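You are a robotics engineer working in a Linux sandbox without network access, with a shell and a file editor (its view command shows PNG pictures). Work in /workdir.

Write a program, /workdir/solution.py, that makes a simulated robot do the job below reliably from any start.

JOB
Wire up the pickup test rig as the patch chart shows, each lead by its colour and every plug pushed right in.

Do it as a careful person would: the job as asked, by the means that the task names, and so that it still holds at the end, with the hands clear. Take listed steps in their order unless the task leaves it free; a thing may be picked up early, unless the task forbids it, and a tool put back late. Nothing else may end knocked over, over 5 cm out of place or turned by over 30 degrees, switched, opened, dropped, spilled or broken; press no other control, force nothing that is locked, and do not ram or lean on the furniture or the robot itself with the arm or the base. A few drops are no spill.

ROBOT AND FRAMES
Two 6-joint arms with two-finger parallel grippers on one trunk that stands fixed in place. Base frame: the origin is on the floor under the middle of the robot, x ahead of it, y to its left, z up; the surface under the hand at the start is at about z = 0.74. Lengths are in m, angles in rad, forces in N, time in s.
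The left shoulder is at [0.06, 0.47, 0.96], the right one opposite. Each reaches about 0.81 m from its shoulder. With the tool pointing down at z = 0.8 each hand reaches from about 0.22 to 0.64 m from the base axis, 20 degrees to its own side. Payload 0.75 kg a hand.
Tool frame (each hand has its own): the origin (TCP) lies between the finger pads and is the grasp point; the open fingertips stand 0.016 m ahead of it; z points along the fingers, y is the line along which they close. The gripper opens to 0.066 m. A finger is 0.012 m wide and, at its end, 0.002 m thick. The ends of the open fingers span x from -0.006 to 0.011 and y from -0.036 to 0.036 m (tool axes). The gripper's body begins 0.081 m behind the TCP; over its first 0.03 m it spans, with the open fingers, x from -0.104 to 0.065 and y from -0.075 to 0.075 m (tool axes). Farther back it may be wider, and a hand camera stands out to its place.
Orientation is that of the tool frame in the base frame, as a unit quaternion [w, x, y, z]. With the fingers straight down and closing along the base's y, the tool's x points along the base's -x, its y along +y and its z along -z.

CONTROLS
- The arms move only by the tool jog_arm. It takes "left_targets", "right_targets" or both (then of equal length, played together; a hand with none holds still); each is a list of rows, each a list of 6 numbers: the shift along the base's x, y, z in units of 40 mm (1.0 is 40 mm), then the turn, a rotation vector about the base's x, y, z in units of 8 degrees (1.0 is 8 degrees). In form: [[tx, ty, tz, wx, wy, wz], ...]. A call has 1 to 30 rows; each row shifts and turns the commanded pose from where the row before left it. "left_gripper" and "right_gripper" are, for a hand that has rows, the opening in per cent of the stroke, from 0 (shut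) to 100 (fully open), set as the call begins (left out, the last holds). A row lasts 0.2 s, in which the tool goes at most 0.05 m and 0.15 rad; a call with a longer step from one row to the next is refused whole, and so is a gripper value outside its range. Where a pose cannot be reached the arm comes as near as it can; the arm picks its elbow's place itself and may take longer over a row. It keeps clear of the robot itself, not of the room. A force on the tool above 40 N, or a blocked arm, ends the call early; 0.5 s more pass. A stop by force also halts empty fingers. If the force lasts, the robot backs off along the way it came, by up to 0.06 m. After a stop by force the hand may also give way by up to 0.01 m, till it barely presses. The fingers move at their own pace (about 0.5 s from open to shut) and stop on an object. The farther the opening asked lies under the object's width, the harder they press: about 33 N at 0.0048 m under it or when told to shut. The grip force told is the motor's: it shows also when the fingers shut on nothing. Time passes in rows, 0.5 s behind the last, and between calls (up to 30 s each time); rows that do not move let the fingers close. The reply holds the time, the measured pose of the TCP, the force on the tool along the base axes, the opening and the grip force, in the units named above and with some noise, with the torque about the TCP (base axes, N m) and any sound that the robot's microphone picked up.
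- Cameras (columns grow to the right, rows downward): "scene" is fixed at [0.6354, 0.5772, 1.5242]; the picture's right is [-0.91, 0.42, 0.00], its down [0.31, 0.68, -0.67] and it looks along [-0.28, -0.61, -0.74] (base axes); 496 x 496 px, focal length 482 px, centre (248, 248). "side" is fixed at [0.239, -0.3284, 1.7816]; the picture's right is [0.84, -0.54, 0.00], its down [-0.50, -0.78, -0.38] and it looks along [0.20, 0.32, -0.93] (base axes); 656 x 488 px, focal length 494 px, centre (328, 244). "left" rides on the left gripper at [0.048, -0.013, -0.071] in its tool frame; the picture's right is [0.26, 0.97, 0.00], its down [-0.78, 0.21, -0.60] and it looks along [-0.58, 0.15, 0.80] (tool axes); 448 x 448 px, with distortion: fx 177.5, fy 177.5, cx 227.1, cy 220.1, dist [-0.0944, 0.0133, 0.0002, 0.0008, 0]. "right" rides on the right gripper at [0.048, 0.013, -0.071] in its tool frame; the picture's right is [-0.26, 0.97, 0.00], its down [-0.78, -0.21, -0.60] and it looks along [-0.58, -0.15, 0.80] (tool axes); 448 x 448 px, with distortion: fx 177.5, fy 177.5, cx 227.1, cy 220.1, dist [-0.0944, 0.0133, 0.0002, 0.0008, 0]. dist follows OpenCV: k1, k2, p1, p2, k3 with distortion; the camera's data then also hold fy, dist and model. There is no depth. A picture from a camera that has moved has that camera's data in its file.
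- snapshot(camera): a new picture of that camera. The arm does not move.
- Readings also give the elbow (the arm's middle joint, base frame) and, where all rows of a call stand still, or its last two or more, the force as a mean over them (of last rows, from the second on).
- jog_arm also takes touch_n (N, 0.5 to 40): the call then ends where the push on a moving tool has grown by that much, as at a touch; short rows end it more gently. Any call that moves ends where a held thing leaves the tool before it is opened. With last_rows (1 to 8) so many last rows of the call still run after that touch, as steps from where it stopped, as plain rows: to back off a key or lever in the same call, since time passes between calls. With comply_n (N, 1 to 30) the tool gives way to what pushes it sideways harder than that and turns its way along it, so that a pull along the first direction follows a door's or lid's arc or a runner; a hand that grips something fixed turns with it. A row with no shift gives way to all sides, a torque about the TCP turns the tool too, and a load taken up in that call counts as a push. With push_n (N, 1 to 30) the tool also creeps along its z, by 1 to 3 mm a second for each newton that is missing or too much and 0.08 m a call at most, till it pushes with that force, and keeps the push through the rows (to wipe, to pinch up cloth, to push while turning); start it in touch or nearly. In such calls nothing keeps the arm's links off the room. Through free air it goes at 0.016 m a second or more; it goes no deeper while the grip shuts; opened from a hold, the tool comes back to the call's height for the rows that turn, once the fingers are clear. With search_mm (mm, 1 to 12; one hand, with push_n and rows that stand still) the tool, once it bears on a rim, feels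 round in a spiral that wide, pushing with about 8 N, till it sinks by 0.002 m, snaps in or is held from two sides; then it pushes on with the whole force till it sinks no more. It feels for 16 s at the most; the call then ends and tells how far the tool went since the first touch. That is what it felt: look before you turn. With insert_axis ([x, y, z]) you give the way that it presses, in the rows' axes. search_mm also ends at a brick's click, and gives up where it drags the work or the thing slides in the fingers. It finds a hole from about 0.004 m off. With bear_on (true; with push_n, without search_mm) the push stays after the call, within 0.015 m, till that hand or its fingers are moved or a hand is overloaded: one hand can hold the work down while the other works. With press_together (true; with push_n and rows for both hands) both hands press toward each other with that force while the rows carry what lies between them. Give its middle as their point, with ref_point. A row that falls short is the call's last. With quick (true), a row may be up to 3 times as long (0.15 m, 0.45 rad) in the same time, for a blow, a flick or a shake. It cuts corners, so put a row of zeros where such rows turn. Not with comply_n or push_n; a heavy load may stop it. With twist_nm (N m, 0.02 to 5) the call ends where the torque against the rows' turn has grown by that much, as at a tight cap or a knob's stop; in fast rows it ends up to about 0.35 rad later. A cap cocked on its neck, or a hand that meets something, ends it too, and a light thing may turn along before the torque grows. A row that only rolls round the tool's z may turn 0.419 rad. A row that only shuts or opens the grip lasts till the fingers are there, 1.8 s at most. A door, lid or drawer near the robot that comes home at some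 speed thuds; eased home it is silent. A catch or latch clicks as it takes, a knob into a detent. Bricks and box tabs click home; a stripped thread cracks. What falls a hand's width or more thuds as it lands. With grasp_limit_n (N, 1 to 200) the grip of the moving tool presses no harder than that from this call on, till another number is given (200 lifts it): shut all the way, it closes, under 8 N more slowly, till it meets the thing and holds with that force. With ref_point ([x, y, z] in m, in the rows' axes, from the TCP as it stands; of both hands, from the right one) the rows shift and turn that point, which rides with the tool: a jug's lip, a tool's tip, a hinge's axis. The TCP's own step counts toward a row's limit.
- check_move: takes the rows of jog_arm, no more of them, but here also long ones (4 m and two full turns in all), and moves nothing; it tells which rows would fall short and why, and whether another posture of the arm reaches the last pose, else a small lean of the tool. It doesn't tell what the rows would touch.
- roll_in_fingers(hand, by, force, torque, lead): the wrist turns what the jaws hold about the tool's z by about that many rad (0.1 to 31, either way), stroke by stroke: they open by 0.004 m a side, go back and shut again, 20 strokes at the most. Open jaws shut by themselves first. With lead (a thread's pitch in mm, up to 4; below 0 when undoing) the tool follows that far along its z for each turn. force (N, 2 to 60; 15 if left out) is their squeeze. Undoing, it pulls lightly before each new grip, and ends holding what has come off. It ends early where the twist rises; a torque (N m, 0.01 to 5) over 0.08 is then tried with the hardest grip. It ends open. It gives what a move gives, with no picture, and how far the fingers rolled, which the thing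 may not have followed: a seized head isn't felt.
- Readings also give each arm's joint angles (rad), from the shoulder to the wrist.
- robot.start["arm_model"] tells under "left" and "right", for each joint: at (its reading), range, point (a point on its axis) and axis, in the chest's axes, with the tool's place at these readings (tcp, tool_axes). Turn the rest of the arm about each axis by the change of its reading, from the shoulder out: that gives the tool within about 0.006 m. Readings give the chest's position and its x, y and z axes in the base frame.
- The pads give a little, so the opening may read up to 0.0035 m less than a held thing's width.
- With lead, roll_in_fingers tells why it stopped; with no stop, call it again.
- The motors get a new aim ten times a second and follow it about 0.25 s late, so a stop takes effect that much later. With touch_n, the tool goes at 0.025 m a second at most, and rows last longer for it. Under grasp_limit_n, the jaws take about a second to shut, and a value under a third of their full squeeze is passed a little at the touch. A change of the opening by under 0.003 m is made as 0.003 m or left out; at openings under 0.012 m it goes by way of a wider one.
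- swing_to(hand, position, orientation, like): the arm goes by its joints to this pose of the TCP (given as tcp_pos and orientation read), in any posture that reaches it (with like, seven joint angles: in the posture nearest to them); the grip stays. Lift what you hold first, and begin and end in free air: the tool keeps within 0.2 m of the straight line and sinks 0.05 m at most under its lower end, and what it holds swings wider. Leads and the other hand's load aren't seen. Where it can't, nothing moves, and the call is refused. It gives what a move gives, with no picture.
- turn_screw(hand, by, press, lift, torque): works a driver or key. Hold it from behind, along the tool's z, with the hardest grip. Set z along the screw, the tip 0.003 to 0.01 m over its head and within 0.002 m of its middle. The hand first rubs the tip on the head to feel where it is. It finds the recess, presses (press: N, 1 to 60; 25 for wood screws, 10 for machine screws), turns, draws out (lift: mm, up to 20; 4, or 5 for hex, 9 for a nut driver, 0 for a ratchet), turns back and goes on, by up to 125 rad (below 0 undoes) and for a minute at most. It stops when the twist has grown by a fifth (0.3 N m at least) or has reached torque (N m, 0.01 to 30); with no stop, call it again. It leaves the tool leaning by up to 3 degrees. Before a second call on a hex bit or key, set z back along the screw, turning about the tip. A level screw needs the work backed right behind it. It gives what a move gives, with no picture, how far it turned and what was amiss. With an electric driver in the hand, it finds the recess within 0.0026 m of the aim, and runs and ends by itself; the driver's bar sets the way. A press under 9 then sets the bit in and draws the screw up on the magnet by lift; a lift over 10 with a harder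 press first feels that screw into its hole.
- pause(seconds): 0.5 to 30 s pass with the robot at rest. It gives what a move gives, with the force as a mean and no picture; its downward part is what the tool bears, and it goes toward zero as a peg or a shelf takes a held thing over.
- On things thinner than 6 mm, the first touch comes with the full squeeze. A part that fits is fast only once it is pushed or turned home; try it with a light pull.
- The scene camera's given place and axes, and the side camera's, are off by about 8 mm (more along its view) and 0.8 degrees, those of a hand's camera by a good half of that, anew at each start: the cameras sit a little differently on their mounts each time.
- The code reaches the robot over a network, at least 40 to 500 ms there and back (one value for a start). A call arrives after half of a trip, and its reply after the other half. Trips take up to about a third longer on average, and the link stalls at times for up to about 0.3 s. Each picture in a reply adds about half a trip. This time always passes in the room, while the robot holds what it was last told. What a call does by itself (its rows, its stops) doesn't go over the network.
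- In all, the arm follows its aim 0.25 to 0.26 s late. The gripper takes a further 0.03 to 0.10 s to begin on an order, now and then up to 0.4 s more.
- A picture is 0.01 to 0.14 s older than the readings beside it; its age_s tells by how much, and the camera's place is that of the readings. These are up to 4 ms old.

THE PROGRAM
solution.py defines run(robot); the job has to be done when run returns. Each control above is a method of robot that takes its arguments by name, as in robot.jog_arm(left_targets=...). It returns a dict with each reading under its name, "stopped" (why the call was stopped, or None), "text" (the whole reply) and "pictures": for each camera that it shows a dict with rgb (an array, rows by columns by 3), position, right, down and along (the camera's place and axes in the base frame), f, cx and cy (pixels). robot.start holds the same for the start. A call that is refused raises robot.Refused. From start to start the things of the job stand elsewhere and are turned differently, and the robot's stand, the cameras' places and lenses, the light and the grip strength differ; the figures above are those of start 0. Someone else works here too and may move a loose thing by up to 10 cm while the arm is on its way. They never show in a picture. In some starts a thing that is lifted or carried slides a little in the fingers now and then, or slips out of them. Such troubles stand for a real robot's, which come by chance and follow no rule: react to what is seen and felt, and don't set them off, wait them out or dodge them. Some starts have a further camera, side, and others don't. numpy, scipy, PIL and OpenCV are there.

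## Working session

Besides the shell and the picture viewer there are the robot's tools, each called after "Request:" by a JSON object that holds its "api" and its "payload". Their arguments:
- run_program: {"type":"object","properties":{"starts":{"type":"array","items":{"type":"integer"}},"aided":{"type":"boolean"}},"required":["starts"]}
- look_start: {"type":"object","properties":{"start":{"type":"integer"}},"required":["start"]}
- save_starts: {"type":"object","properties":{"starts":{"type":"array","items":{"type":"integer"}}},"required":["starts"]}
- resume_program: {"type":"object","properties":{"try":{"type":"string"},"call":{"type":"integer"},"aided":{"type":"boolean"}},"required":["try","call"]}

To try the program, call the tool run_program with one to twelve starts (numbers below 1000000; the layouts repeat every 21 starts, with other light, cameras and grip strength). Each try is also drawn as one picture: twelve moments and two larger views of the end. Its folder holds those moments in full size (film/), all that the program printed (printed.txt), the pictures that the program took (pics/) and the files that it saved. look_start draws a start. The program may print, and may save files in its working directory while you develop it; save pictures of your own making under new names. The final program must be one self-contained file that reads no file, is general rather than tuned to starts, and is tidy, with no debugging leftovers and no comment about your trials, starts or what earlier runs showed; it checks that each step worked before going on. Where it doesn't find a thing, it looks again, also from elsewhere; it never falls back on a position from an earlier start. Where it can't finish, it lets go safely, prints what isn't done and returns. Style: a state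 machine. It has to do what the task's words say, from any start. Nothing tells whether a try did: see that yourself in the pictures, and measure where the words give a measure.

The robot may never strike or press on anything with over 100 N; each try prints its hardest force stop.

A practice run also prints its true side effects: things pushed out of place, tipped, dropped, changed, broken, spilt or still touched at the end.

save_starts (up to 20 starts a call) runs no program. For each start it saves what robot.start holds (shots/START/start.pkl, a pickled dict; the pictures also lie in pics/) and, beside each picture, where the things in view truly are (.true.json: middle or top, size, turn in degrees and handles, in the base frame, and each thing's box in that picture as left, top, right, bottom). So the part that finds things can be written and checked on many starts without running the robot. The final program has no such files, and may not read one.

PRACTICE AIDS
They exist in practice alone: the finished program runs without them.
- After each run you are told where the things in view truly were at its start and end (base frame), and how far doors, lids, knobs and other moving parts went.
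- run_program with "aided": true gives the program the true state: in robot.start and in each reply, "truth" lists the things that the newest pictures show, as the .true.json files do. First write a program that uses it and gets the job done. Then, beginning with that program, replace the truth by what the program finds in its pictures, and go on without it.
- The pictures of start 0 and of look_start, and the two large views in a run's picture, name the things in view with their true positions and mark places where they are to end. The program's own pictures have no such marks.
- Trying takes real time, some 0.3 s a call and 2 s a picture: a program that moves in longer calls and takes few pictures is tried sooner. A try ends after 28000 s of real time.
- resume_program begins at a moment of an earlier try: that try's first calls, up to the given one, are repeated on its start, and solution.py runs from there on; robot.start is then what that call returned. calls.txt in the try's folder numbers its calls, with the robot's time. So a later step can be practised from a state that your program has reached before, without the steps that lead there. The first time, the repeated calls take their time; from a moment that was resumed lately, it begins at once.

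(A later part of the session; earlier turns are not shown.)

```bash
cd /workdir; cat src/h_job.py
```

```text
# ---------------------------------------------------------------- the job

TABLE_HEIGHT = 0.74
CALIBRATION_POSES = ((-0.07, -0.05, 0.11, 0, 0), (-0.08, 0.03, 0.09, 0, 35), (-0.05, 0, 0.09, 75, 35), (-0.04, -0.1, 0.09, -25, 30),
                     (-0.05, -0.08, 0.1, 110, 5), (-0.05, -0.1, 0.1, -70, 0), (-0.05, -0.02, 0.08, 40, 15))
CHART_POSES = ((-0.04, 0, 0.15, 0, 72), (-0.04, -0.08, 0.15, 15, 72), (-0.08, 0.05, 0.18, -10, 68), (-0.04, -0.12, 0.17, -5, 75),
               (-0.04, 0.08, 0.17, 15, 75), (0.02, 0, 0.17, 0, 70))
SURVEY_SPOTS = ((-0.05, 0.31), (-0.05, -0.31), (0.13, 0.32), (0.13, -0.32), (-0.17, 0.1), (-0.17, -0.1),
                (0, 0.1), (0, -0.1), (-0.15, 0.42), (-0.15, -0.42), (0.05, 0.48), (0.05, -0.48))
MOST_ATTEMPTS, MOST_SETBACKS = 12, 60


class Job:
    """The state machine: each state is a method that returns the next state."""

    def __init__(self, robot):
        self.link = Link(robot)
        self.arms = [Arm(self.link, "left"), Arm(self.link, "right")]
        self.calibration = Calibration(self.arms, TABLE_HEIGHT)
        self.room = Room(TABLE_HEIGHT)
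        self.generator = np.random.default_rng(0)
        self.arm, self.parked, self.setbacks = self.arms[1], set(), 0
        self.wiring, self.seated, self.last_seen, self.attempts = {}, {}, {}, Counter()
        self.colour = self.socket = self.planner = None
        self.views = self.plugs = self.plug = self.grasp = self.rest = None
        self.held = self.axes = self.tip = self.insertion = self.landing = None

    def run(self, state):
        while state:
            trace(self, state)
            try:
                state = state()
            except (Setback, self.link.robot.Refused) as setback:
                say('SETBACK', self.colour, setback)
                self.setbacks += 1
                state = self.recover if self.setbacks < MOST_SETBACKS else None

    # ---- helpers

    def noise(self):
        """Noise for the plans' costs that grows with each attempt, so that a failed way is not simply repeated."""
        return min(0.3 * (self.attempts[self.socket] - 1), 1.0) * self.generator.random()

    def travel(self, goal, opening=None, step=0.035, allowed=None):
        arm = self.arm
        width = max(arm.reading("gripper_width"), (opening or 0) / 100 * STROKE)
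        cargo = [(*self.held.at(along), 0.003) for along in (0.01, PIN_TIP - 0.003)] if self.held else ()
        path = self.room.route(arm, arm.joints, goal, width, step, cargo, allowed)
        if path is None:
            raise Setback("found no free way for the hand")
        arm.follow(path, opening=opening, still=1)

    def park(self):
        arm = self.arm
        if arm not in self.parked:
            self.travel(arm.inverse(np.array([0.3, -0.42 * arm.side, 1.03]), leaning(0, 0)), step=0.045)
            self.parked.add(arm)

    def use(self, arm):
        if arm is not self.arm:
            self.park()
        self.arm = arm
        self.parked.discard(arm)

    def look(self, tag=''):
        camera = self.arm.look()
        if self.calibration.follow_rig(camera):
            say('RIG MOVED', self.calibration.rig, self.room.origin, self.room.yaw)
            self.room.update(self.calibration.rig, self.seated)
        keep(camera, f'{self.colour}_{tag}', fingers=camera.fingers, room=self.room, pose=self.arm.pose)
        return View(camera, self.room)

    def look_at(self, target, distances, tag='', arms=None, **wishes):
        """A view of target by the hand that suits it, or None."""
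        for arm in arms or sorted(self.arms, key=lambda arm: norm(target - arm.shoulder) - 0.12 * (arm is self.arm)):
            q = self.room.viewpoint(arm, target, distances, **wishes)
            if q is not None:
                self.use(arm)
                self.travel(q, opening=100)
                return self.look(tag)
        return None

    def look_across(self, plug, sight, arm, distances, tag=''):
        """A view of a plug that tells how far along the line of sight it is, or None."""
        def slant_cost(slant):
            return 5 * max(0.7 - abs(np.cross(slant, sight) @ plug.direction), 0) + 0.5 * (1 - slant[2])

        return self.look_at(plug.middle, distances, tag, [arm], slant_cost=slant_cost)

    def free_plugs(self, view, colour):
        """The plugs of a lead that a view seems to show outside the sockets, likeliest first."""
        plugs = []
        for plug in sorted((lying_plug(view, colour, point) for point in view.blobs(colour)[:5]), key=lambda plug: -plug.score):
            if plug.score > 0.5 and all(norm(plug.middle - other.middle) > 0.01 for other in plugs):
                plugs.append(plug)
        return plugs

    def side_cost(self, plug):
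        """A lead's loose end springs to the side that it lay on; that should be the side of the socket it is meant for."""
        other = next(name for name in self.wiring[self.colour] if name != self.socket)
        wanted = np.sign(SOCKETS[other][1] - SOCKETS[self.socket][1])
        sides = [wanted * (each.middle - plug.middle) @ plug.axes[:, 1] for each in self.plugs if each is not plug]
        return 1.5 * (bool(sides) and other not in self.seated and sides[0] < 0)

    def is_seated(self, plug):
        return plug.dip > 1 and any(norm(plug.middle - self.room.socket(name) - 0.012 * UP) < 0.012 for name in self.seated)

    def check_grip(self):
        if self.arm.reading("gripper_width") < 0.008:
            raise Setback("the plug slipped out of the fingers")

    def lift(self):
        arm = self.arm
        place, axes = arm.pose
        for shift in (0.035 * UP, 0.03 * UP - 0.02 * axes[:, 2], 0.015 * UP):
            path = arm.line(arm.joints, place + shift, step=0.012)
            if path:
                arm.follow(path)
                return

    def withdraw(self):
        """Draws the open fingers back from the plug that they have let go."""
        arm = self.arm
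        place, axes = arm.pose
        for shift in (0.012 * UP - 0.045 * axes[:, 2], -0.035 * axes[:, 2], 0.03 * UP - 0.02 * axes[:, 2], 0.04 * UP):
            path = arm.line(arm.joints, place + shift, step=0.012)
            if path:
                arm.follow(path, still=1)
                return

    def stops_at(self, points, goal):
        """Joints that bring the held plug to these points, one after the other, on its way to the joints of goal."""
        arm, stops = self.arm, [goal]
        here, axes = arm.joints, arm.forward(goal)[1]
        for point in points[::-1]:
            turns = [rot_z(k * np.pi / 12) @ each for k in range(24) for each in (axes, arm.pose[1])]
            for nearer in (0, 0.03, 0.06, 0.1):
                spot = point + nearer * unit(arm.shoulder - point)
                poses = [arm.inverse(spot - turned @ self.held.middle, turned) for turned in turns]
                poses = [q for q in poses if arm.slack(q) > 0.1 and self.room.clearance(arm, q, 0.012) > 0.012]
                if poses:
                    stops.insert(0, min(poses, key=lambda q: norm(q - stops[0]) ** 2 + 0.3 * norm(q - here) ** 2))
                    break
        return stops[:-1]

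    def bring(self, goal, root=None, reach=CORD_REACH):
        """Carries the held plug to the joints of goal, never farther from root than its cord reaches."""
        arm = self.arm

        def span(q):
            return norm(self.held.out_of_frame(*arm.forward(q)).at(PLUG_TAIL) - root)

        limit = None if root is None else max(reach, span(arm.joints) + 0.005, span(goal) + 0.005)
        self.travel(goal, step=0.025, allowed=limit and (lambda q: span(q) < limit))
        self.last_seen[self.colour] = arm.locate(self.held.middle)
        self.check_grip()

    def fly(self, spot, goal):
        """Lifts the held lead clear of everything, and lets its hanging plug down at spot."""
        arm, room = self.arm, self.room
        over = spot - HANG_AHEAD * unit(arm.forward(goal)[1][:, 2] * (1, 1, 0))
        heights = room.table + HANG_DROP + np.array([0.17, 0.15, -0.012])
        for q in self.stops_at([np.r_[point[:2], z] for point, z in zip((arm.pose[0], over, over), heights)], goal):
            self.bring(q)
        shot(self.link, 'scene', '_way')

    # ---- states

    def start(self):
        for arm in self.arms:
            self.arm = arm
            self.park()
        return self.calibrate

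    def calibrate(self):
        for arm in self.arms:
            self.use(arm)
            for x, y in ((0.43, 0.03), (0.4, 0.1), (0.43, -0.05), (0.48, 0.05)):
                if not self.calibration.count(arm):
                    self.calibrate_at(np.array([x, y - 0.13 * (arm.side > 0), 0.91]), 10, 10)
            for x, y, z, yaw, tilt in CALIBRATION_POSES:
                if 0 < self.calibration.count(arm) < 9:
                    self.calibrate_at(self.room.to_base((x, arm.side * y + 0.06 * (arm.side < 0), z)), yaw, tilt)
            if self.calibration.count(arm) < 4:
                raise Setback("did not see the rig")
        say('cal', self.calibration.rig, [(self.calibration.count(a), a.offsets, a.mount_error) for a in self.arms])
        return self.read_chart

    def calibrate_at(self, place, yaw, tilt):
        arm = self.arm
        q = arm.inverse(place, leaning(arm.side * rad(yaw), rad(tilt)))
        if arm.slack(q) > 0.05:
            self.travel(q)
            if self.calibration.add(arm, arm.look()):
                self.room.update(self.calibration.rig, self.seated)

    def read_chart(self):
        room = self.room
        for arm, (x, y, z, yaw, tilt) in product(self.arms[::-1], CHART_POSES):
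            q = arm.inverse(room.origin + (x, y, z), leaning(rad(yaw), rad(tilt)))
            if arm.slack(q) > 0.05 and room.clearance(arm, q, STROKE) > 0.015:
                self.use(arm)
                self.travel(q)
                chart = read_wiring(self.look('chart'), room.table)
                say('chart', chart)
                if chart:
                    self.wiring, place, axes = chart
                    room.hard.put("chart", place - axes @ (0.008, 0, 0.02), axes, (0.155, 0.215, 0.025))
                    return self.survey
        raise Setback("could not read the chart")

    def survey(self):
        scores = Counter()
        for x, y in sorted(SURVEY_SPOTS[:4], key=lambda spot: spot[1]):
            view = self.look_at(self.room.to_base((x, y, -RIG_HEIGHT)), (0.24,), 'survey')
            for colour in self.wiring if view else ():
                for plug in self.free_plugs(view, colour)[:1]:
                    score = plug.score - norm(plug.middle - view.camera.place)
                    if score > scores[colour]:
                        scores[colour], self.last_seen[colour] = score, plug.middle
        say('survey', self.last_seen, {k: round(float(v), 2) for k, v in scores.items()})
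        return self.choose

    def choose(self):
        """Takes the leads of the back row first, from left to right, and of each lead the front socket first."""
        for colour in sorted(self.wiring, key=lambda colour: max(SOCKETS[name] for name in self.wiring[colour]), reverse=True):
            ends = sorted(self.wiring[colour], key=lambda name: (SOCKETS[name][0], -SOCKETS[name][1]))
            free = [name for name in ends if name not in self.seated]
            if free and self.attempts[free[0]] < MOST_ATTEMPTS:
                self.colour, self.socket = colour, free[0]
                self.attempts[self.socket] += 1
                anchor = next((name for name in ends if name in self.seated), None)
                self.planner = Planner(self.room, self.arms, self.socket, anchor, self.noise)
                return self.find
        return self.finish

    def find(self):
        room, colour, anchor = self.room, self.colour, self.planner.anchor
        spots = [room.to_base((x, y, -RIG_HEIGHT)) for x, y in SURVEY_SPOTS]
        if anchor:
            spots = [room.socket(anchor) + room.axes @ (x, y, 0) for x, y in product((-0.12, 0.04), (0, -0.13, 0.13))]
        if colour in self.last_seen:
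            spots = [self.last_seen[colour]] + sorted(spots, key=lambda spot: norm(spot - self.last_seen[colour]))
        for number, spot in enumerate(spots):
            wide = self.look_at(np.r_[spot[:2], room.level(spot) + 0.01], (0.17, 0.23) if number == 0 else (0.23,), 'wide')
            guesses = self.free_plugs(wide, colour) if wide else []
            say('guesses', [show(self, g) for g in guesses])
            self.views, self.plugs = [wide], [plug for plug in guesses if plug.score > 0.88]
            if self.plugs and not anchor and self.attempts[self.socket] == 1:
                return self.plan
            for guess in guesses[:2]:
                close = self.look_across(guess, unit(wide.camera.place - guess.middle), wide.camera.arm, (0.14, 0.18, 0.22), 'close')
                if close:
                    self.views = [wide, close]
                    near = [plug for plug in self.free_plugs(close, colour) if norm(plug.middle - guess.middle) < 0.1]
                    plugs = [spatial_plug(self.views, colour, plug.middle, room.table) for plug in near[:3]]
                    self.plugs = [plug.sharpened(self.views, colour) for plug in plugs if plug.score > 0.72 and not self.is_seated(plug)]
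                    say('plugs', [show(self, p) for p in plugs], [show(self, p) for p in self.plugs])
                    if self.plugs:
                        return self.plan
        raise Setback("did not find the plug")

    def plan(self):
        """Takes the best way of getting the plug into its socket, by way of a resting place if need be."""
        plugs, view = self.plugs, self.views[-1]
        ways = [(cost + self.side_cost(plug), *rest) for plug in plugs for cost, *rest in self.planner.direct_ways(plug, view)]
        detour = 2.5 + min((cost for _, cost in self.planner.direct_grasps), default=0)
        if all(way[0] > detour for way in ways):
            ways += [(cost + detour, *rest) for cost, *rest in self.planner.indirect_ways(plugs, view)]
        if not ways:
            raise Setback("found no way to take the plug")
        cost, self.grasp, self.plug, self.rest = min(ways, key=lambda way: way[0] + 0.15 * (way[1].arm is not self.arm))
        self.last_seen[self.colour] = self.plug.middle
        say('plan', len(ways), round(cost, 2), show(self, self.plug), self.grasp.arm.name, 'tilt', round(np.degrees(self.grasp.tilt)), 'z', self.grasp.pose(self.plug)[1][:, 2], 'rest', self.rest and show(self, self.rest))
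        return self.measure

    def measure(self):
        """Fixes the plug's pose from the side and from just before the grasp."""
        grasp, plug, colour, arm = self.grasp, self.plug, self.colour, self.grasp.arm
        before = grasp.joints(self.room, plug)[1]
        sight = unit(arm.camera_pose(before)[0] - plug.middle)

        def suits(view):
            offset = view.camera.place - plug.middle
            return view.camera.arm is arm and norm(offset) < 0.19 and abs(np.cross(unit(offset), sight) @ plug.direction) > 0.5

        views = [view for view in self.views if suits(view)]
        if not views:
            view = self.look_across(plug, sight, arm, (0.125, 0.15, 0.18), 'side')
            views = [view] if view else self.views
        self.use(arm)
        self.travel(before, opening=70)
        views = views + [self.look('before')]
        rough = plug.refined(views, colour, (0.004, 0.004, 0.003, 0.1, 0.1), 9)
        self.plug = rough.sharpened(views, colour).sharpened(views, colour)
        say('measure', show(self, rough), show(self, self.plug), 'shift', np.round((self.plug.middle - plug.middle) @ plug.axes * 1000, 1), 'base', [round(abs(np.cross(unit(v.camera.place - plug.middle), sight) @ plug.direction), 2) for v in views[:-1]])
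        if rough.score < 0.7 or self.is_seated(rough) or not grasp.joints(self.room, self.plug, -0.003):
            raise Setback("the plug is not where it was")
        return self.pick

    def pick(self):
        arm, grasp, plug = self.arm, self.grasp, self.plug
        axes = grasp.pose(plug)[1]
        goal = plug.at(GRIP_ALONG)
        arm.follow([], still=1, opening=PICK_OPENING)
        approach = Approach(arm, axes, grasp.point, -0.018 * axes[:, 2])
        approach.line_up(goal, 0.35, lambda miss: (abs(miss @ plug.axes) < (0.002, 0.002, 0.001)).all())
        miss = approach.glide(goal, (0.23, 0.11, 0))
        width = arm.grip(0)
        say('width', width, arm.reading('grasp_force'), 'passes', approach.passes, 'miss', np.round(miss @ plug.axes * 1000, 1))
        if not 0.008 < width < 0.02:
            raise Setback("the fingers missed the plug")
        held = plug.in_frame(*arm.pose)
        self.held = Plug(held.middle * (1, 0, 1), unit(held.direction * (1, 0, 1)), across=held.axes[:, 1])
        if not self.rest:
            seen = self.held.out_of_frame(*arm.pose).refined([self.look('shut')], self.colour, (0.002, 0.0005, 0, 0, 0)).in_frame(*arm.pose)
            shift = (seen.middle - self.held.middle) @ self.held.axes
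            say('held', np.round(self.held.middle * 1000, 1), round(np.degrees(np.arctan2(*self.held.direction[::-2])), 1), round(seen.score, 2), 'shift', np.round(shift * 1000, 1))
            if width > 0.0125 or seen.score < 0.6 or abs((seen.middle - grasp.held.middle) @ seen.direction) > 0.005:
                raise Setback("the plug lies badly in the fingers")
            self.held.middle += shift[0] * self.held.direction
        self.lift()
        self.check_grip()
        return self.lay_down if self.rest else self.carry

    def lay_down(self):
        arm, room = self.arm, self.room
        place, axes = self.grasp.pose(self.rest)
        above = self.grasp.joints(room, self.rest)[1]
        if not self.planner.anchor:
            self.fly(self.rest.at(-0.1), above)
        self.bring(above, self.planner.cord_root)
        arm.move(place + 0.003 * UP, axes, 0.006)
        self.held = None
        arm.grip(PICK_OPENING)
        self.last_seen[self.colour] = self.rest.middle
        self.withdraw()
        return self.choose

    def carry(self):
        arm, room = self.arm, self.room
        way = self.planner.insertion(arm, self.held)
        if way is None:
            raise Setback("found no way into the socket")
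        self.axes, self.tip = way[1], self.held.at(PIN_TIP) + arm.pin_error
        hover = arm.inverse(room.socket(self.socket) + HOVER * UP - self.axes @ self.tip, self.axes)
        say('way', round(way[0], 2), 'yaw', round(np.degrees(np.arctan2(self.axes[1, 2], self.axes[0, 2]) - room.yaw)), np.round(hover, 2))
        if self.planner.anchor:
            self.bring(hover, self.planner.cord_root)
        else:
            self.landing = room.to_base((-0.16, np.clip(SOCKETS[self.socket][1], -0.1, 0.1), -RIG_HEIGHT))
            self.fly(self.landing, hover)
            self.bring(hover, self.landing, CORD_REACH + 0.04)
        return self.aim

    def aim(self):
        """Finds the socket in the hand's own picture."""
        arm, room = self.arm, self.room
        view = self.look('hover')
        camera = view.camera
        expected = self.calibration.on_panel(camera)
        found = track_panel(expected, (), (0.0015, 0.006)) or track_panel(expected, (8, 4), (0.003, 0.006))
        hole = room.socket(self.socket)
        if found:
            hole = camera.place + camera.axes @ found[0].axes.T @ (np.r_[SOCKETS[self.socket], 0] - found[0].place)
            say('camrot', np.round(np.degrees(rotvec(camera.axes @ found[0].axes.T @ room.axes.T)), 2))
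        seen = self.held.out_of_frame(*arm.pose).refined([view], self.colour, (0.002, 0.0005, 0, 0, 0)).in_frame(*arm.pose)
        say('hole', bool(found), np.round((hole - room.socket(self.socket)) * 1000, 1), 'plug', round(seen.score, 2), np.round((seen.middle - self.held.middle) @ self.held.axes * 1000, 1), arm.reading('gripper_width'))
        shot(self.link, 'scene', '_hover')
        self.insertion = Insertion(arm, self.axes, self.tip, hole)
        return self.feel

    def feel(self):
        """Feels for the socket with the pin."""
        while not self.insertion.peck():
            self.check_grip()
        return self.push

    def push(self):
        """Pushes the plug home; where it sticks, takes a fresh grip on it and pushes again."""
        arm, insertion = self.arm, self.insertion
        for fresh in (False, True, True):
            if fresh:
                arm.grip(RELEASE_OPENING)
                goal = np.r_[insertion.centre[:2], insertion.hole[2] + PIN_TIP - GRIP_ALONG - 0.008]
                insertion.grip, insertion.tip = (point - 0.004 * insertion.frame[:, 0] @ self.axes for point in (self.held.at(GRIP_ALONG) + arm.pin_error, self.tip))
                Approach(arm, self.axes, insertion.grip, -0.006 * self.axes[:, 2]).line_up(goal, 0, lambda miss: norm(miss) < 0.0012)
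                arm.grip(0)
                say('REGRIP', arm.reading('gripper_width'))
            self.check_grip()
            if insertion.push():
                return self.release
            if insertion.depth < 0.006:
                break
        raise Setback("the plug did not go in")

    def release(self):
        arm, room = self.arm, self.room
        self.seated[self.socket], self.held = self.colour, None
        self.last_seen[self.colour] = room.to_base((-0.11, np.clip(SOCKETS[self.socket][1], -0.1, 0.1), -RIG_HEIGHT))
        room.update(self.calibration.rig, self.seated)
        say('SEATED', self.socket, 'attempt', self.attempts[self.socket])
        arm.grip(RELEASE_OPENING)
        self.withdraw()
        shot(self.link, 'scene')
        return self.choose

    def recover(self):
        """Frees the hand after a setback, and lays down what it still holds."""
        arm, held = self.arm, self.held
        if held and 0.003 < arm.reading("gripper_width") < 0.02 and self.attempts[self.socket] < MOST_ATTEMPTS:
            self.attempts[self.socket] += 1
            self.lift()
            rest = self.planner.rest_for(self.grasp, self.planner.resting_places())
            if rest:
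                self.rest = rest[1]
                return self.lay_down
        self.held = None
        arm.grip(PICK_OPENING)
        self.withdraw()
        return self.choose if self.wiring else self.calibrate

    def finish(self):
        self.park()
        missing = [name for name in SOCKETS if name not in self.seated]
        if missing:
            print("Not done: no plug is seated in " + ", ".join(missing) + ".")
        return None
```

```bash
cd /workdir; cat src/d_room.py src/e_leads.py src/dev.py
```

```text
# ---------------------------------------------------------------- the room

class Boxes:
    """Named boxes, each given by its middle, its axes and its half sizes."""

    def __init__(self):
        self.boxes = {}

    def put(self, name, middle, axes, half):
        self.boxes[name] = np.asarray(middle, float), axes, np.asarray(half, float)

    def distance(self, points, without=()):
        """How far each point is from the nearest box; below zero inside one."""
        boxes = [box for name, box in self.boxes.items() if name not in without]
        if not boxes:
            return np.ones(len(points))
        middles, axes, halves = (np.array(column) for column in zip(*boxes))
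        beyond = abs((points - middles[:, None]) @ axes) - halves[:, None]
        return (norm(np.maximum(beyond, 0), axis=-1) + np.minimum(beyond.max(-1), 0)).min(0)

    def corners(self, name):
        middle, axes, half = self.boxes[name]
        return middle + (np.array(list(product((-1, 1), repeat=3))) * half) @ axes.T


class Room:
    """What the hands have to keep clear of: hard things, and the space where plugged-in cords stand."""

    def __init__(self, table):
        self.hard, self.soft = Boxes(), Boxes()
        self.hard.put("stand", (-0.2, 0, 0.79), np.eye(3), (0.375, 0.7, 0.05))
        self.update(np.array([0.5, -0.07, table + RIG_HEIGHT, 0.0]), {})

    def update(self, rig, seated):
        """Places the rig and the plugs that stand in it."""
        self.origin, self.axes, self.yaw, self.table = rig[:3], rot_z(rig[3]), rig[3], rig[2] - RIG_HEIGHT
        self.seated = seated
        self.hard.put("table", (0.6, 0, self.table - 0.1), np.eye(3), (1, 1, 0.1))
        self.hard.put("rig", self.to_base((0, 0, -RIG_HEIGHT / 2)), self.axes, (*RIG_HALF, RIG_HEIGHT / 2))
        self.hard.put("pickups", self.to_base((0.07, 0, 0.009)), self.axes, (0.022, 0.185, 0.009))
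        for number, place in enumerate(TRIMMERS):
            self.hard.put(f"trimmer {number}", self.to_base((*place, 0.003)), self.axes, (0.005, 0.005, 0.003))
        for name in SOCKETS:
            self.hard.boxes.pop(name, None)
            self.soft.boxes.pop(name, None)
            if name in seated:
                self.hard.put(name, self.socket(name) + 0.02 * UP, self.axes, (0.006, 0.006, 0.02))
                self.soft.put(name, self.socket(name) + 0.06 * UP, self.axes, (0.03, 0.03, 0.06))

    def to_base(self, point):
        return self.origin + np.asarray(point) @ self.axes.T

    def to_panel(self, point):
        return (point - self.origin) @ self.axes

    def socket(self, name):
        return self.to_base((*SOCKETS[name], 0))

    def level(self, point):
        """The height of the surface under a point."""
        return self.table + RIG_HEIGHT * (abs(self.to_panel(point)[..., :2]) < RIG_HALF).all(-1)

    def clearance(self, arm, q, width, without=(), cargo=()):
        centres, radii = arm.spheres(q, width, cargo)
        return (self.hard.distance(centres, without) - radii).min()

    def intrusion(self, arm, q, width, without=()):
        """How deep the hand is among the cords, summed over its spheres."""
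        centres, radii = arm.spheres(q, width)
        return np.maximum(radii - self.soft.distance(centres, without), 0).sum()

    def in_sight(self, eye, target):
        return self.hard.distance(np.linspace(eye, target, 30)[:-2], SOCKETS).min() > 0

    def route(self, arm, start, goal, width, step, cargo=(), allowed=None):
        """The best of some paths that rise, cross over and come down again, or None."""
        p0, p1 = arm.forward(start)[0], arm.forward(goal)[0]
        least = min(self.clearance(arm, q, width, (), cargo) for q in (start, goal))
        routes = []
        for rise in (None, 0.0, 0.025, 0.05, 0.09, 0.14, 0.2):
            stops = [start, goal]
            if rise is not None:
                height = max(p0[2], p1[2]) + rise
                stops[1:1] = [arm.placed(q, np.r_[p[:2], height]) for q, p in ((start, p0), (goal, p1))]
            if any(arm.slack(q) < -0.05 for q in stops[1:-1]):
                continue
            path = [q for a, b in zip(stops, stops[1:]) if abs(a - b).max() > 1e-3 for q in arm.blend(a, b, step)] or [goal]
            if allowed and not all(allowed(q) for q in path):
                continue
            if min(self.clearance(arm, q, width, (), cargo) for q in path) >= min(least - 0.002, 0.012):
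                intrusion = sum(self.intrusion(arm, q, width) for q in path)
                routes.append((len(path) + 40 * intrusion, path))
                if intrusion == 0:
                    break
        return min(routes, key=lambda route: route[0])[1] if routes else None

    def viewpoint(self, arm, target, distances, slant_cost=None):
        """Joints from which the hand's camera has a free view of target, or None.

        slant_cost rates the direction from target to the camera.
        """
        here, poses = arm.joints, []
        slants = [UP] + [unit(UP + lean * heading(k * np.pi / 4)) for lean in (0.3, 0.6, 1.0) for k in range(8)]
        for distance, slant in product(distances, slants):
            eye = target + distance * slant
            cost = 8 * distance + (slant_cost(slant) if slant_cost else 2 * (1 - slant[2]))
            if not self.in_sight(eye, target):
                continue
            for k in range(12):
                across = unit(np.cross(slant, heading(k * np.pi / 6)))
                axes = np.c_[np.cross(across, -slant), across, -slant] @ rot_y(0.2)
                q = arm.inverse(eye - axes @ arm.mount[0], axes)
                if arm.slack(q) > 0.15:
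                    poses.append((cost + 0.25 * norm(q - here), q))
        best_cost, best = np.inf, None
        for cost, q in sorted(poses, key=lambda pose: pose[0]):
            if cost > best_cost:
                break
            if self.clearance(arm, q, STROKE) > 0.02 and norm(arm.forward(q)[0] - target) > 0.05:
                cost += 10 * self.intrusion(arm, q, STROKE)
                if cost < best_cost:
                    best_cost, best = cost, q
        return best
# ---------------------------------------------------------------- the leads
# Along a plug, from the middle of its barrel toward the pin.

PIN_TIP, PLUG_TAIL, PLUG_RADIUS, PIN_LENGTH = 0.026, -0.022, 0.006, 0.014
PLUG_PARTS = ((-0.012, 0.012, PLUG_RADIUS), (-0.017, -0.012, 0.0036), (-0.023, -0.017, 0.003))
PIN = (0.012, PIN_TIP - 0.002, 0.0016)
HUES = {"red": (2, 0.3), "yellow": (49, 0.26), "green": (132, 0.23), "blue": (-136, 0.26), "purple": (-84, 0.16)}


def outline_mask(camera, points, grow=0):
    mask = np.zeros(camera.rgb.shape[:2], np.uint8)
    points = points[(points - camera.place) @ camera.axes[:, 2] > 0.01]
    if len(points) > 2:
        hull = cv2.convexHull(camera.project(points).clip(-2000, 2000).round().astype(np.int32))
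        cv2.fillConvexPoly(mask, hull, 1)
    return cv2.dilate(mask, np.ones((2 * grow + 1,) * 2, np.uint8)) > 0


def box_mask(eye, rays, middle, axes, half):
    """Which of the rays from eye meet a box."""
    near, far = 0, np.inf
    for axis, size in zip(axes.T, half):
        pace = 1 / (rays @ axis + 1e-12)
        centre, reach = (middle - eye) @ axis * pace, size * abs(pace)
        near, far = np.maximum(near, centre - reach), np.minimum(far, centre + reach)
    return near < far


class View:
    """A hand's picture, balanced on the grey table, with a map of each lead's colour."""

    def __init__(self, camera, room):
        self.camera, self.maps = camera, {}
        self.height = camera.place[2] - room.table
        rays = camera.all_rays()
        ground = camera.on_level_rays(rays, room.table)
        x, y, _ = room.to_panel(camera.on_level_rays(rays, room.origin[2])).astype(np.float32).transpose(2, 0, 1)
        self.printed = cv2.remap(PRINT_MARGIN, 239.5 - 1000 * y, 149.5 - 1000 * x, cv2.INTER_NEAREST) > 0
        self.fingers = outline_mask(camera, camera.fingers[0], 1) | outline_mask(camera, camera.fingers[1], 1)
        self.room, self.seated = room, dict(room.seated)
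        self.boxes = {name: box_mask(camera.place, rays, middle, axes, half + 0.003 * (name != "rig"))
                      for name, (middle, axes, half) in room.hard.boxes.items() if name != "table"}
        self.hidden = self.region("pickups", "chart", "stand", "trimmer")
        self.panel = self.region("rig")
        self.on_table = (rays[..., 2] < -0.2) & (abs(ground[..., :2] - (0.55, -0.05)) < (0.33, 0.6)).all(-1)
        rgb = cv2.GaussianBlur(camera.rgb.astype(np.float32), (0, 0), 0.7)
        grey = self.on_table & ~(self.hidden | self.panel | self.fingers)
        grey = rgb[grey if grey.sum() > 500 else ~self.fingers]
        self.grey = float(np.median(grey))
        self.rgb = rgb / np.median((grey + 1) / (grey + 1).mean(1, keepdims=True), 0)
        share = self.rgb / (self.rgb.sum(-1, keepdims=True) + 0.15 * self.grey)
        chroma = share @ np.array([1, -0.5 + 0.866j, -0.5 - 0.866j])
        self.hue, self.saturation = np.angle(chroma), abs(chroma)

    def region(self, *names):
        """The pixels of the room's boxes whose names begin so."""
        return np.any([mask for name, mask in self.boxes.items() if name.startswith(names)] + [self.fingers & False], 0)

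    def decoys(self, colour):
        """The pixels where something other than a loose plug has this colour."""
        seated = self.region(*(name for name in self.seated if self.seated[name] == colour))
        if colour == "white":
            return seated | self.hidden | self.printed
        return seated | self.region(*{"blue": ["trimmer"], "yellow": ["pickups"]}.get(colour, ()))

    def lightness(self):
        """The logarithm of how much lighter each pixel is than the table round it."""
        light = np.log((self.rgb.mean(-1) + 1) / (self.grey + 1)).astype(np.float32)
        table = (light > np.where(self.fingers, -0.35, -0.6)) & (self.saturation < 0.05) & ~self.panel & ~self.hidden
        size = int(np.clip(0.022 * self.camera.focal[0] / self.height, 15, 45))
        for _ in range(3):
            sums = cv2.blur(cv2.blur(np.dstack([light * table, table]), (size, size)), (size, size))
            above = light - sums[..., 0] / (sums[..., 1] + 0.02)
            table &= above < 0.13
        return above

    def colour_map(self, colour):
        """From 0 to 1, how much each pixel looks like this lead."""
        if colour not in self.maps:
            if colour == "white":
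                score = (self.lightness() - 0.06) / 0.28 * np.clip((0.09 - self.saturation) / 0.04, 0, 1)
            else:
                hue, saturation = HUES[colour]
                off = np.degrees(abs(wrap(self.hue - rad(hue))))
                score = (self.saturation / saturation - 0.15) / 0.7 * np.clip((17 - off) / 7, 0, 1)
            self.maps[colour] = (np.clip(score, 0, 1) * ~self.decoys(colour)).astype(np.float32)
        return self.maps[colour]

    def evidence(self, colour):
        """The colour's map, and as a second channel the weight of each pixel: none where something else covers it."""
        if (colour, "weighted") not in self.maps:
            others = sum(self.colour_map(other) for other in HUES if other != colour)
            weight = np.clip(1 - 2 * others, 0, 1) * ~self.decoys(colour)
            self.maps[colour, "weighted"] = np.dstack([self.colour_map(colour), weight]).astype(np.float32)
        return self.maps[colour, "weighted"]

    def clutter(self, points):
        """How much of the leads' colours there is at these points, from 0 to 1."""
        return float(sum(self.camera.sample(points[None], self.colour_map(colour)) for colour in (*HUES, "white")).mean())

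    def blobs(self, colour):
        """Where this colour is as thick as a barrel, as points at the height of a lying plug; thickest first."""
        room, mask = self.room, (self.colour_map(colour) > 0.45) & ~self.region("chart", "stand")
        mask = cv2.morphologyEx(mask.astype(np.uint8), cv2.MORPH_CLOSE, np.ones((3, 3), np.uint8))
        radius = cv2.GaussianBlur(cv2.distanceTransform(mask, cv2.DIST_L2, 5), (0, 0), 1)
        peaks = np.argwhere((radius == cv2.dilate(radius, np.ones((7, 7), np.uint8))) & (radius > 1.5) & (self.on_table | self.panel))
        found = []
        for i, j in peaks:
            point = self.camera.on_level([j, i], room.table + PLUG_RADIUS + RIG_HEIGHT * self.panel[i, j])
            depth = (point - self.camera.place) @ self.camera.axes[:, 2]
            found.append((radius[i, j] * depth / self.camera.focal[0], point))
        points = []
        for thickness, point in sorted(found, key=lambda blob: -blob[0]):
            if 0.0032 < thickness < 0.02 and all(norm(point - other) > 0.015 for other in points):
                points.append(point)
        return points

    def likeness(self, colour, middles, directions, step):
        """For each of many poses of a plug, how well its outline correlates with the colour's map."""
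        sight = middles - self.camera.place
        blur = (0.7 * norm(sight, axis=1) / self.camera.focal[0] + 0.2 * step)[:, None, None]
        sight = unit(sight)
        side = unit(np.cross(sight, directions))
        cosine = (sight * directions).sum(1)[:, None, None]
        sine = np.sqrt(np.maximum(1 - cosine ** 2, 1e-4))
        u = np.arange(-0.011, 0.01101, step)[None, :, None]
        v = np.linspace(-0.0225 * sine - 0.004 * abs(cosine), 0.02 * sine + 0.01 * abs(cosine), int(0.046 / step), axis=2)[..., 0]
        outside = np.min([np.maximum(abs(u) - r, abs(v - (a + b) / 2 * sine) - (b - a) / 2 * sine
                                     - abs(cosine) * np.sqrt(np.maximum(r * r - u * u, 0)))
                          for a, b, r in PLUG_PARTS + (PIN,) * (colour == "white")], 0)
        model = np.clip(0.5 - outside / (3 * blur), 0, 1).reshape(len(middles), -1)
        depth = np.clip(v / sine, PLUG_TAIL, 0.012) * cosine
        points = middles[:, None, None] + sum(length[..., None] * way[:, None, None] for length, way in
                                              ((u, side), (v, np.cross(side, sight)), (depth, sight)))
        seen, weight = self.camera.sample(points.reshape(len(middles), -1, 3), self.evidence(colour)).transpose(2, 0, 1)
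        total = weight.sum(1, keepdims=True) + 1e-6
        seen, model = (a - (a * weight).sum(1, keepdims=True) / total for a in (seen, model))
        spread = ((seen * seen + 0.01) * weight).sum(1) * (model * model * weight).sum(1)
        return (seen * model * weight).sum(1) / np.sqrt(spread + 1e-9) * np.minimum(weight.mean(1) / 0.4, 1)

    def edges(self, colour, plug):
        """Rays to the two straight edges of a plug's barrel, and on which side of it each one is."""
        camera, sight = self.camera, plug.middle - self.camera.place
        side, pixel = unit(np.cross(plug.direction, sight)), norm(sight) / camera.focal[0]
        signs, along = (a.ravel() for a in np.meshgrid((-1, 1), np.linspace(-0.0095, 0.0095, 14)))
        if colour == "white":
            signal = self.rgb.mean(-1)
        else:
            signal = self.rgb @ np.cos(rad(HUES[colour][0] - np.array([0, 120, 240])))
        steps = np.linspace(-3, 3, 25) * pixel
        radii = np.full(len(signs), PLUG_RADIUS)
        for _ in range(3):
            points = plug.at(along[:, None, None]) + (signs[:, None] * (radii[:, None] + steps))[..., None] * side
            profile = map_coordinates(signal, camera.project(points).T[::-1], order=1).T
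            fall = np.maximum(-np.gradient(profile, axis=1), 0)
            weights = fall ** 3 * np.exp(-(steps / (2.5 * pixel)) ** 2) + 1e-9
            radii = radii + (weights * steps).sum(1) / weights.sum(1)
        strength = fall.max(1)
        good = (strength > 0.35 * np.median(strength)) & (abs(radii - PLUG_RADIUS) < 0.0008 + pixel)
        return unit(plug.at(along[:, None]) + (signs * radii)[:, None] * side - camera.place)[good], signs[good]


class Plug:
    """The middle of a plug's barrel, the way that its pin points, and how well the pictures bear that out.

    Its axes point toward the pin, across it as the fingers are to close (level, unless given) and away from the hand.
    """

    def __init__(self, middle, direction, score=0.0, across=None):
        self.middle, self.direction, self.score = middle, direction, score
        away = unit(np.cross(direction, np.cross(direction, UP) + 1e-9 if across is None else across))
        self.axes = np.c_[direction, np.cross(away, direction), away]

    def rolled(self, angle):
        return Plug(self.middle, self.direction, self.score, self.axes @ (0, np.cos(angle), np.sin(angle)))

    def in_frame(self, origin, axes):
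        return Plug((self.middle - origin) @ axes, self.direction @ axes, self.score, self.axes[:, 1] @ axes)

    def out_of_frame(self, origin, axes):
        return self.in_frame(-origin @ axes, axes.T)

    @property
    def yaw(self):
        return np.arctan2(self.direction[1], self.direction[0])

    @property
    def dip(self):
        return -np.arcsin(self.direction[2])

    def at(self, along):
        return self.middle + along * self.direction

    def refined(self, views, colour, spread, rounds=6):
        """The best-fitting pose nearby; spread holds the shifts along the plug's axes, its swing and its dip."""
        random, axes = np.random.default_rng(0), self.axes
        mean, root = np.zeros(5), np.diag(spread)
        for _ in range(rounds):
            trials = mean + random.standard_normal((80, 5)) @ root
            trials[0] = mean
            middles = self.middle + trials[:, :3] @ axes.T
            directions = unit(self.direction + trials[:, 3:] @ axes[:, 1:].T)
            scores = np.mean([view.likeness(colour, middles, directions, 0.0012) for view in views], 0)
            best = trials[np.argsort(-scores)[:12]]
            root = np.linalg.qr(np.r_[(best - best.mean(0)) / 3, 0.35 * root], "r")
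            mean = best.mean(0)
        return Plug(self.middle + axes @ mean[:3], unit(self.direction + axes[:, 1:] @ mean[3:]), scores.max(), axes[:, 1])

    def sharpened(self, views, colour):
        """The same plug with its axis fitted to the edges of its barrel."""
        edges = [(view.camera.place, *view.edges(colour, self)) for view in views]

        def changed(x):
            across = self.axes[:, 1:]
            return Plug(self.middle + across @ x[:2], unit(self.direction + across @ x[2:4]), self.score, self.axes[:, 1])

        def residuals(x):
            plug = changed(x)
            return np.concatenate([unit(np.cross(plug.direction, rays)) @ (eye - plug.middle) - signs * (PLUG_RADIUS + swell)
                                   for (eye, rays, signs), swell in zip(edges, x[4:])])

        zero = np.zeros(4 + len(views))
        spread = [0.001, 0.001, 0.08, 0.08] + [0.0005] * len(views)
        return changed(robust_fit(residuals, zero, zero, spread, (5e-4, 3e-4, 2e-4, 2e-4))[0])


def best_pose(views, colour, middles, directions):
    middles, directions = (np.array(column) for column in zip(*product(middles, directions)))
    scores = np.mean([view.likeness(colour, middles, directions, 0.0022) for view in views], 0)
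    return Plug(middles[scores.argmax()], directions[scores.argmax()], scores.max())


def either_way(plug, *fit):
    """Refines a plug as it is and turned end for end, and returns the better."""
    best = max(plug.refined(*fit), Plug(plug.at(-0.003), -plug.direction).refined(*fit), key=lambda each: each.score)
    return Plug(best.middle, best.direction, best.score)


def lying_plug(view, colour, point):
    """The plug that best fits a blob of one view, taken to lie flat."""
    middles = point + 0.005 * np.array([(0, 0, 0), (1, 0, 0), (-1, 0, 0), (0, 1, 0), (0, -1, 0)])
    plug = best_pose([view], colour, middles, [heading(k * np.pi / 12) for k in range(24)])
    return either_way(plug, [view], colour, (0.003, 0.002, 0, 0.12, 0), 4)


def spatial_plug(views, colour, point, table):
    """The plug that best fits a blob of the last view in all the views, however it lies or hangs."""
    eye = views[-1].camera.place
    heights = np.arange(table + 0.003, min(table + 0.13, eye[2] - 0.06), 0.003)
    line = eye + (point - eye) * ((heights - eye[2]) / (point[2] - eye[2]))[:, None]
    thick = np.min([view.camera.sample(line[None], cv2.blur(view.colour_map(colour), (7, 7)))[0] for view in views], 0)
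    directions = [np.cos(dip) * heading(yaw) - np.sin(dip) * UP for dip in rad([-20, 0, 20, 40, 60, 80])
                  for yaw in np.linspace(0, 2 * np.pi, int(20 * np.cos(dip)) + 2)[1:]]
    plug = best_pose(views, colour, line[np.argsort(-thick)[:8]], directions)
    return either_way(plug, views, colour, (0.003, 0.002, 0.003, 0.15, 0.2), 7)



# ---- development harness
import pickle as _pk, os as _os, time as _tm
np.set_printoptions(precision=4,suppress=True,linewidth=200)
def say(*a):
    with open('log.txt','a') as f: print(f'[{Rec.n}]',*a,file=f)
class Rec:
    n=0
    def __init__(s,robot): s._r=robot; s.start=robot.start; s.Refused=robot.Refused
    def __getattr__(s,name):
        def f(**k):
            if _tm.time()-_t0>LIMIT: say('REAL TIME LIMIT'); raise SystemExit
            r=getattr(s._r,name)(**k); Rec.n+=1
            with open('calls.pkl','ab') as o: _pk.dump((Rec.n,name,k,{a:b for a,b in r.items() if a!='pictures'}),o)
            return r
        return f
def checkpoint(obj,link,tag=''):
    r=link.robot; link.robot=None
    _os.makedirs('ck',exist_ok=True); _pk.dump(obj,open(f'ck/{Rec.n}.pkl','wb')); link.robot=r; say('checkpoint',tag)
def keep(cam,tag,**extra):
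    extra['armname']=cam.arm.name
    _os.makedirs('views',exist_ok=True)
    _pk.dump(dict(picture=cam.picture,place=cam.place,axes=cam.axes,**extra),open(f'views/{Rec.n:04d}_{tag}.pkl','wb'))
    cv2.imwrite(f'views/{Rec.n:04d}_{tag}.png',cam.rgb[...,::-1])
import sys as _sys, types as _ty
_m=_ty.ModuleType('sol'); _sys.modules['sol']=_m
def _register():
    for k,v in list(globals().items()):
        if isinstance(v,type) and v.__module__==__name__: v.__module__='sol'; setattr(_m,k,v)
def restore(robot,path):
    _register()
    obj=_pk.load(open(path,'rb')); link=obj[0]; link.robot=Rec(robot); Rec.n=int(_os.path.basename(path)[:-4]); return obj
def shot(link,c,tag=''):
    cv2.imwrite(f'views/{Rec.n+1:04d}_{c}{tag}.png',link.call('snapshot',camera=c)['pictures'][c]['rgb'][...,::-1])
def show(job,p):
    return f'<{np.round(job.room.to_panel(p.middle)*1000,1)} yaw {np.degrees(wrap(p.yaw-job.room.yaw)):.0f} dip {np.degrees(p.dip):.1f} s {p.score:.2f}>'
LIMIT=600
STOP=lambda job,state:False
def trace(job,state):
    global JOB; JOB=job
    say('==',state.__name__,job.colour,job.socket,job.arm.name,'t',job.link.reading['clock'],'real',round(_tm.time()-_t0),'cpu',round(_tm.process_time()),_tm.strftime('%H:%M:%S'))
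    if state.__name__ in ('read_chart','survey','choose','carry','aim','lay_down','finish'):
        _register();l=job.link;r=l.robot;l.robot=None;l.reading.pop('pictures',None);v=job.views;job.views=None
        _os.makedirs('ck',exist_ok=True);_pk.dump((l,job,state.__name__),open(f'ck/{Rec.n}.pkl','wb'));l.robot=r;job.views=v
    if STOP(job,state): raise SystemExit
_t0=_tm.time()
def begin(robot,ck=None):
    _register()
    try:
        if ck:
            l,job,state=restore(robot,'/workdir/runs/'+ck);job.run(getattr(job,state))
        else:
            job=Job(Rec(robot));job.run(job.start)
    except SystemExit: pass
    except Exception:
        import traceback;say(traceback.format_exc())

def DIAG(arm): return ''
def diag(arm):
    cam=arm.look();f=track_panel(JOB.calibration.on_panel(cam),(),(0.002,0.01))
    if not f: return 'lost'
    T=cam.axes@f[0].axes.T;ins=JOB.insertion
    hole=cam.place+T@(np.r_[SOCKETS[JOB.socket],0]-f[0].place)
    return f'dhole {np.round((hole-ins.hole)@ins.frame*1000,1)} drot {np.round(np.degrees(rotvec(T@JOB.room.axes.T))@ins.frame,1)}'
def truth(arm):
    r=arm.link.call('snapshot',camera=arm.name); ins=JOB.insertion
    cv2.imwrite(f'views/{Rec.n:04d}_push.png',r['pictures'][arm.name]['rgb'][...,::-1])
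    t=r.get('truth'); t=t if isinstance(t,list) else t.get('things')
    p=min((x for x in t if x['name']==JOB.colour+' plug'),key=lambda x:norm(np.array(x['centre'])-ins.hole),default=None)
    return p and (p['centre'],p['tilt'],p['yaw'],p['foot_top_z'])
```

```bash
cd /workdir; sed -n 1,60p src/b_panel.py; cat sm.sh last.sh lg.sh ed.py; grep -n "with_plug" -A8 src_025/d_room.py; grep -n "with_plug" -B8 -A8 src_025/h_job.py src_025/g_plans.py | head -80
```

```text
# ---------------------------------------------------------------- the rig
# Panel frame: origin in the middle of the rig's top, x to its back, y to its left.

SOCKETS = {
    "SWITCH 1": (-0.034, 0.164), "SWITCH 2": (-0.034, 0.126), "SWITCH 3": (-0.034, 0.088),
    "SWITCH OUT": (-0.034, 0.044), "VOLUME IN": (-0.034, -0.008), "VOLUME OUT": (-0.034, -0.052),
    "TONE IN": (-0.034, -0.108), "TONE OUT": (-0.034, -0.152),
    "NECK": (0.028, 0.140), "MIDDLE": (0.028, 0.050), "BRIDGE": (0.028, -0.040), "METER": (0.028, -0.140),
}
RING_RADIUS = 0.0091
FRAME_X = (-0.08985, -0.0163)
FRAME_Y = ((0.0221, 0.1838), (-0.0759, 0.0138), (-0.1838, -0.08415))
LABEL_WIDTHS = {"1": 0.007, "2": 0.007, "3": 0.007, "OUT": 0.030, "IN": 0.014,
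                "NECK": 0.041, "MIDDLE": 0.049, "BRIDGE": 0.049, "METER": 0.049}
TITLES = (("SWITCH", 0.156, 0.046, 0.008), ("VOLUME", -0.014, 0.045, 0.008), ("TONE", -0.112, 0.044, 0.011))
TRIMMERS = ((-0.076, -0.058), (-0.076, -0.159))
RIG_HALF = np.array([0.095, 0.198])
RIG_HEIGHT = 0.042


def draw_print(step):
    """The panel's white print, as plane_grid lays out 0.3 by 0.48 m about its middle."""
    fine = 0.0002
    image = np.zeros((1500, 2400), np.uint8)

    def pixel(x, y):
        return int(round((0.24 - y) / fine)), int(round((0.15 - x) / fine))

    labels = [(text, -0.0762, y, width, height) for text, y, width, height in TITLES]
    for name, (x, y) in SOCKETS.items():
        cv2.circle(image, pixel(x, y), int(RING_RADIUS / fine), 255, 5)
        text = name.split()[-1]
        labels.append((text, x - 0.0178, y, LABEL_WIDTHS[text], 0.0105))
    for y0, y1 in FRAME_Y:
        cv2.rectangle(image, pixel(FRAME_X[0], y0), pixel(FRAME_X[1], y1), 255, 4)
    for text, x, y, width, height in labels:
        glyphs = cv2.putText(np.zeros((60, 400), np.uint8), text, (5, 50), 0, 1.6, 255, 6)
        left, top, w, h = cv2.boundingRect(glyphs)
        glyphs = cv2.resize(glyphs[top:top + h, left:left + w], (int(width / fine), int(height / fine)))
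        left, top = pixel(x + height / 2, y + width / 2)
        image[top:top + glyphs.shape[0], left:left + glyphs.shape[1]] |= glyphs
    image = cv2.resize(image, None, fx=fine / step, fy=fine / step, interpolation=cv2.INTER_AREA)
    return cv2.GaussianBlur(image.astype(np.float32) / 255, (0, 0), 1.2)


def print_lines():
    """Points on the printed rings and frames, and the direction across the line at each."""
    angles = np.arange(-10, 11) * np.pi / 12
    spokes = np.c_[np.cos(angles), np.sin(angles), 0 * angles]
    lines = [(np.r_[centre, 0] + RING_RADIUS * spoke, spoke) for centre in SOCKETS.values() for spoke in spokes]
    for y0, y1 in FRAME_Y:
        lines += [((x, y, 0), (1, 0, 0)) for x in FRAME_X for y in np.arange(y0 + 0.006, y1 - 0.005, 0.005)]
        lines += [((x, y, 0), (0, 1, 0)) for y in (y0, y1) for x in np.linspace(-0.084, -0.022, 13)]
    return np.array(lines).transpose(1, 0, 2)


PRINT_FINE, PRINT_COARSE = draw_print(0.001), draw_print(0.002)
PRINT_MARGIN = cv2.dilate((PRINT_FINE > 0.1).astype(np.uint8), np.ones((4, 4), np.uint8))
LINE_POINTS, LINE_NORMALS = print_lines()

#!/bin/bash
# summary of a run number
for d in runs/$1_start*; do echo "## ${d#runs/}  $(tail -n 400 $d/log.txt | grep '\] == ' | tail -1 | cut -d' ' -f3- | sed 's/cpu.*//')"; grep -E 'SEATED|SETBACK|LIMIT|Error|REGRIP|RIG MOVED|== lay_down|PINERR' $d/log.txt | sed -E 's/PINERR (.)[a-z]* \[ *([-0-9.]+) +([-0-9.]+) .*pecks/pin\1(\2,\3)x/; s/SEATED (.*) attempt/OK:\1#/; s/SETBACK [a-z]+ /!/; s/== lay_down.*/lay/; s/stopped in row.*force on the tool passed.*/FORCE/' | sed -E "s|^\\[([0-9]+)\\] |\\1:|; s|the plug is not where it was|notthere|; s|found no way to take the plug|noway|; s|the pin did not find the socket|nohole|; s|did not find the plug|notfound|; s|the plug lies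 badly in the fingers|badgrip|; s|the fingers missed the plug|missed|; s|the plug slipped out of the fingers|slipped|; s|stopped in row.*held thing.*|LEFT|; s|SWITCH |S|; s|VOLUME |V|; s|TONE |T|; s|x ([0-9])|x\\1|; s|# |#|" | cut -c1-50 | tr '\n' ' '; echo; done
#!/bin/bash
cd /workdir; for d in $(ls -d runs/* | tail -${1:-1}); do echo $d; grep -v -E '== |camrot' $d/log.txt | cut -c1-200 | sed -E 's/ +/ /g'; done; date
#!/bin/bash
# compact log
for r in "$@"; do echo "#### $r"; grep -v -E '\] (push |== (push|release|plan|measure|pick|carry|aim|find|start|calib|read_ch|survey)|cal |survey |chart )' runs/$r/log.txt | grep -v '^   ' | cut -c1-${W:-230}; done
def sub(p,a,b,n=1):
    p='/workdir/src/'+p; s=open(p).read(); assert s.count(a)>=1,(p,a); open(p,'w').write(s.replace(a,b) if n==0 else s.replace(a,b,n))
def cut(p,a,b,new):
    p='/workdir/src/'+p; s=open(p).read(); i=s.index(a); j=s.index(b,i) if b else len(s); open(p,'w').write(s[:i]+new+s[j:])
50:    def with_plug(self, socket, colour):
51-        """The room as it will be with one more plug in."""
52-        room = deepcopy(self)
53-        room.update(np.r_[self.origin, self.yaw], {**self.seated, socket: colour})
54-        return room
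55-
56-    def to_base(self, point):
57-        return self.origin + np.asarray(point) @ self.axes.T
58-
src_025/h_job.py-337-            raise Setback("found no way into the socket")
src_025/h_job.py-338-        self.axes, self.tip = way[1], self.held.at(PIN_TIP) + arm.pin_error
src_025/h_job.py-339-        hover = arm.inverse(room.socket(self.socket) + HOVER * UP - self.axes @ self.tip, self.axes)
src_025/h_job.py-340-        say('way', round(way[0], 2), 'yaw', round(np.degrees(np.arctan2(self.axes[1, 2], self.axes[0, 2]) - room.yaw)), np.round(hover, 2))
src_025/h_job.py-341-        if self.planner.anchor:
src_025/h_job.py-342-            self.bring(hover, self.planner.cord_root)
src_025/h_job.py-343-        else:
src_025/h_job.py-344-            other = next(name for name in self.wiring[self.colour] if name != self.socket)
src_025/h_job.py:345:            places = Planner(room.with_plug(self.socket, self.colour), self.arms, other, self.socket, self.noise).resting_places()
src_025/h_job.py-346-            self.landing = places[0].at(PIN_TIP) if places else room.to_base((-0.15, SOCKETS[self.socket][1], -RIG_HEIGHT))
src_025/h_job.py-347-            self.fly(self.landing, hover)
src_025/h_job.py-348-            self.bring(hover, self.landing, CORD_REACH + 0.04)
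src_025/h_job.py-349-        return self.aim
src_025/h_job.py-350-
src_025/h_job.py-351-    def aim(self):
src_025/h_job.py-352-        """Finds the socket in the hand's own picture."""
src_025/h_job.py-353-        arm, room = self.arm, self.room
```

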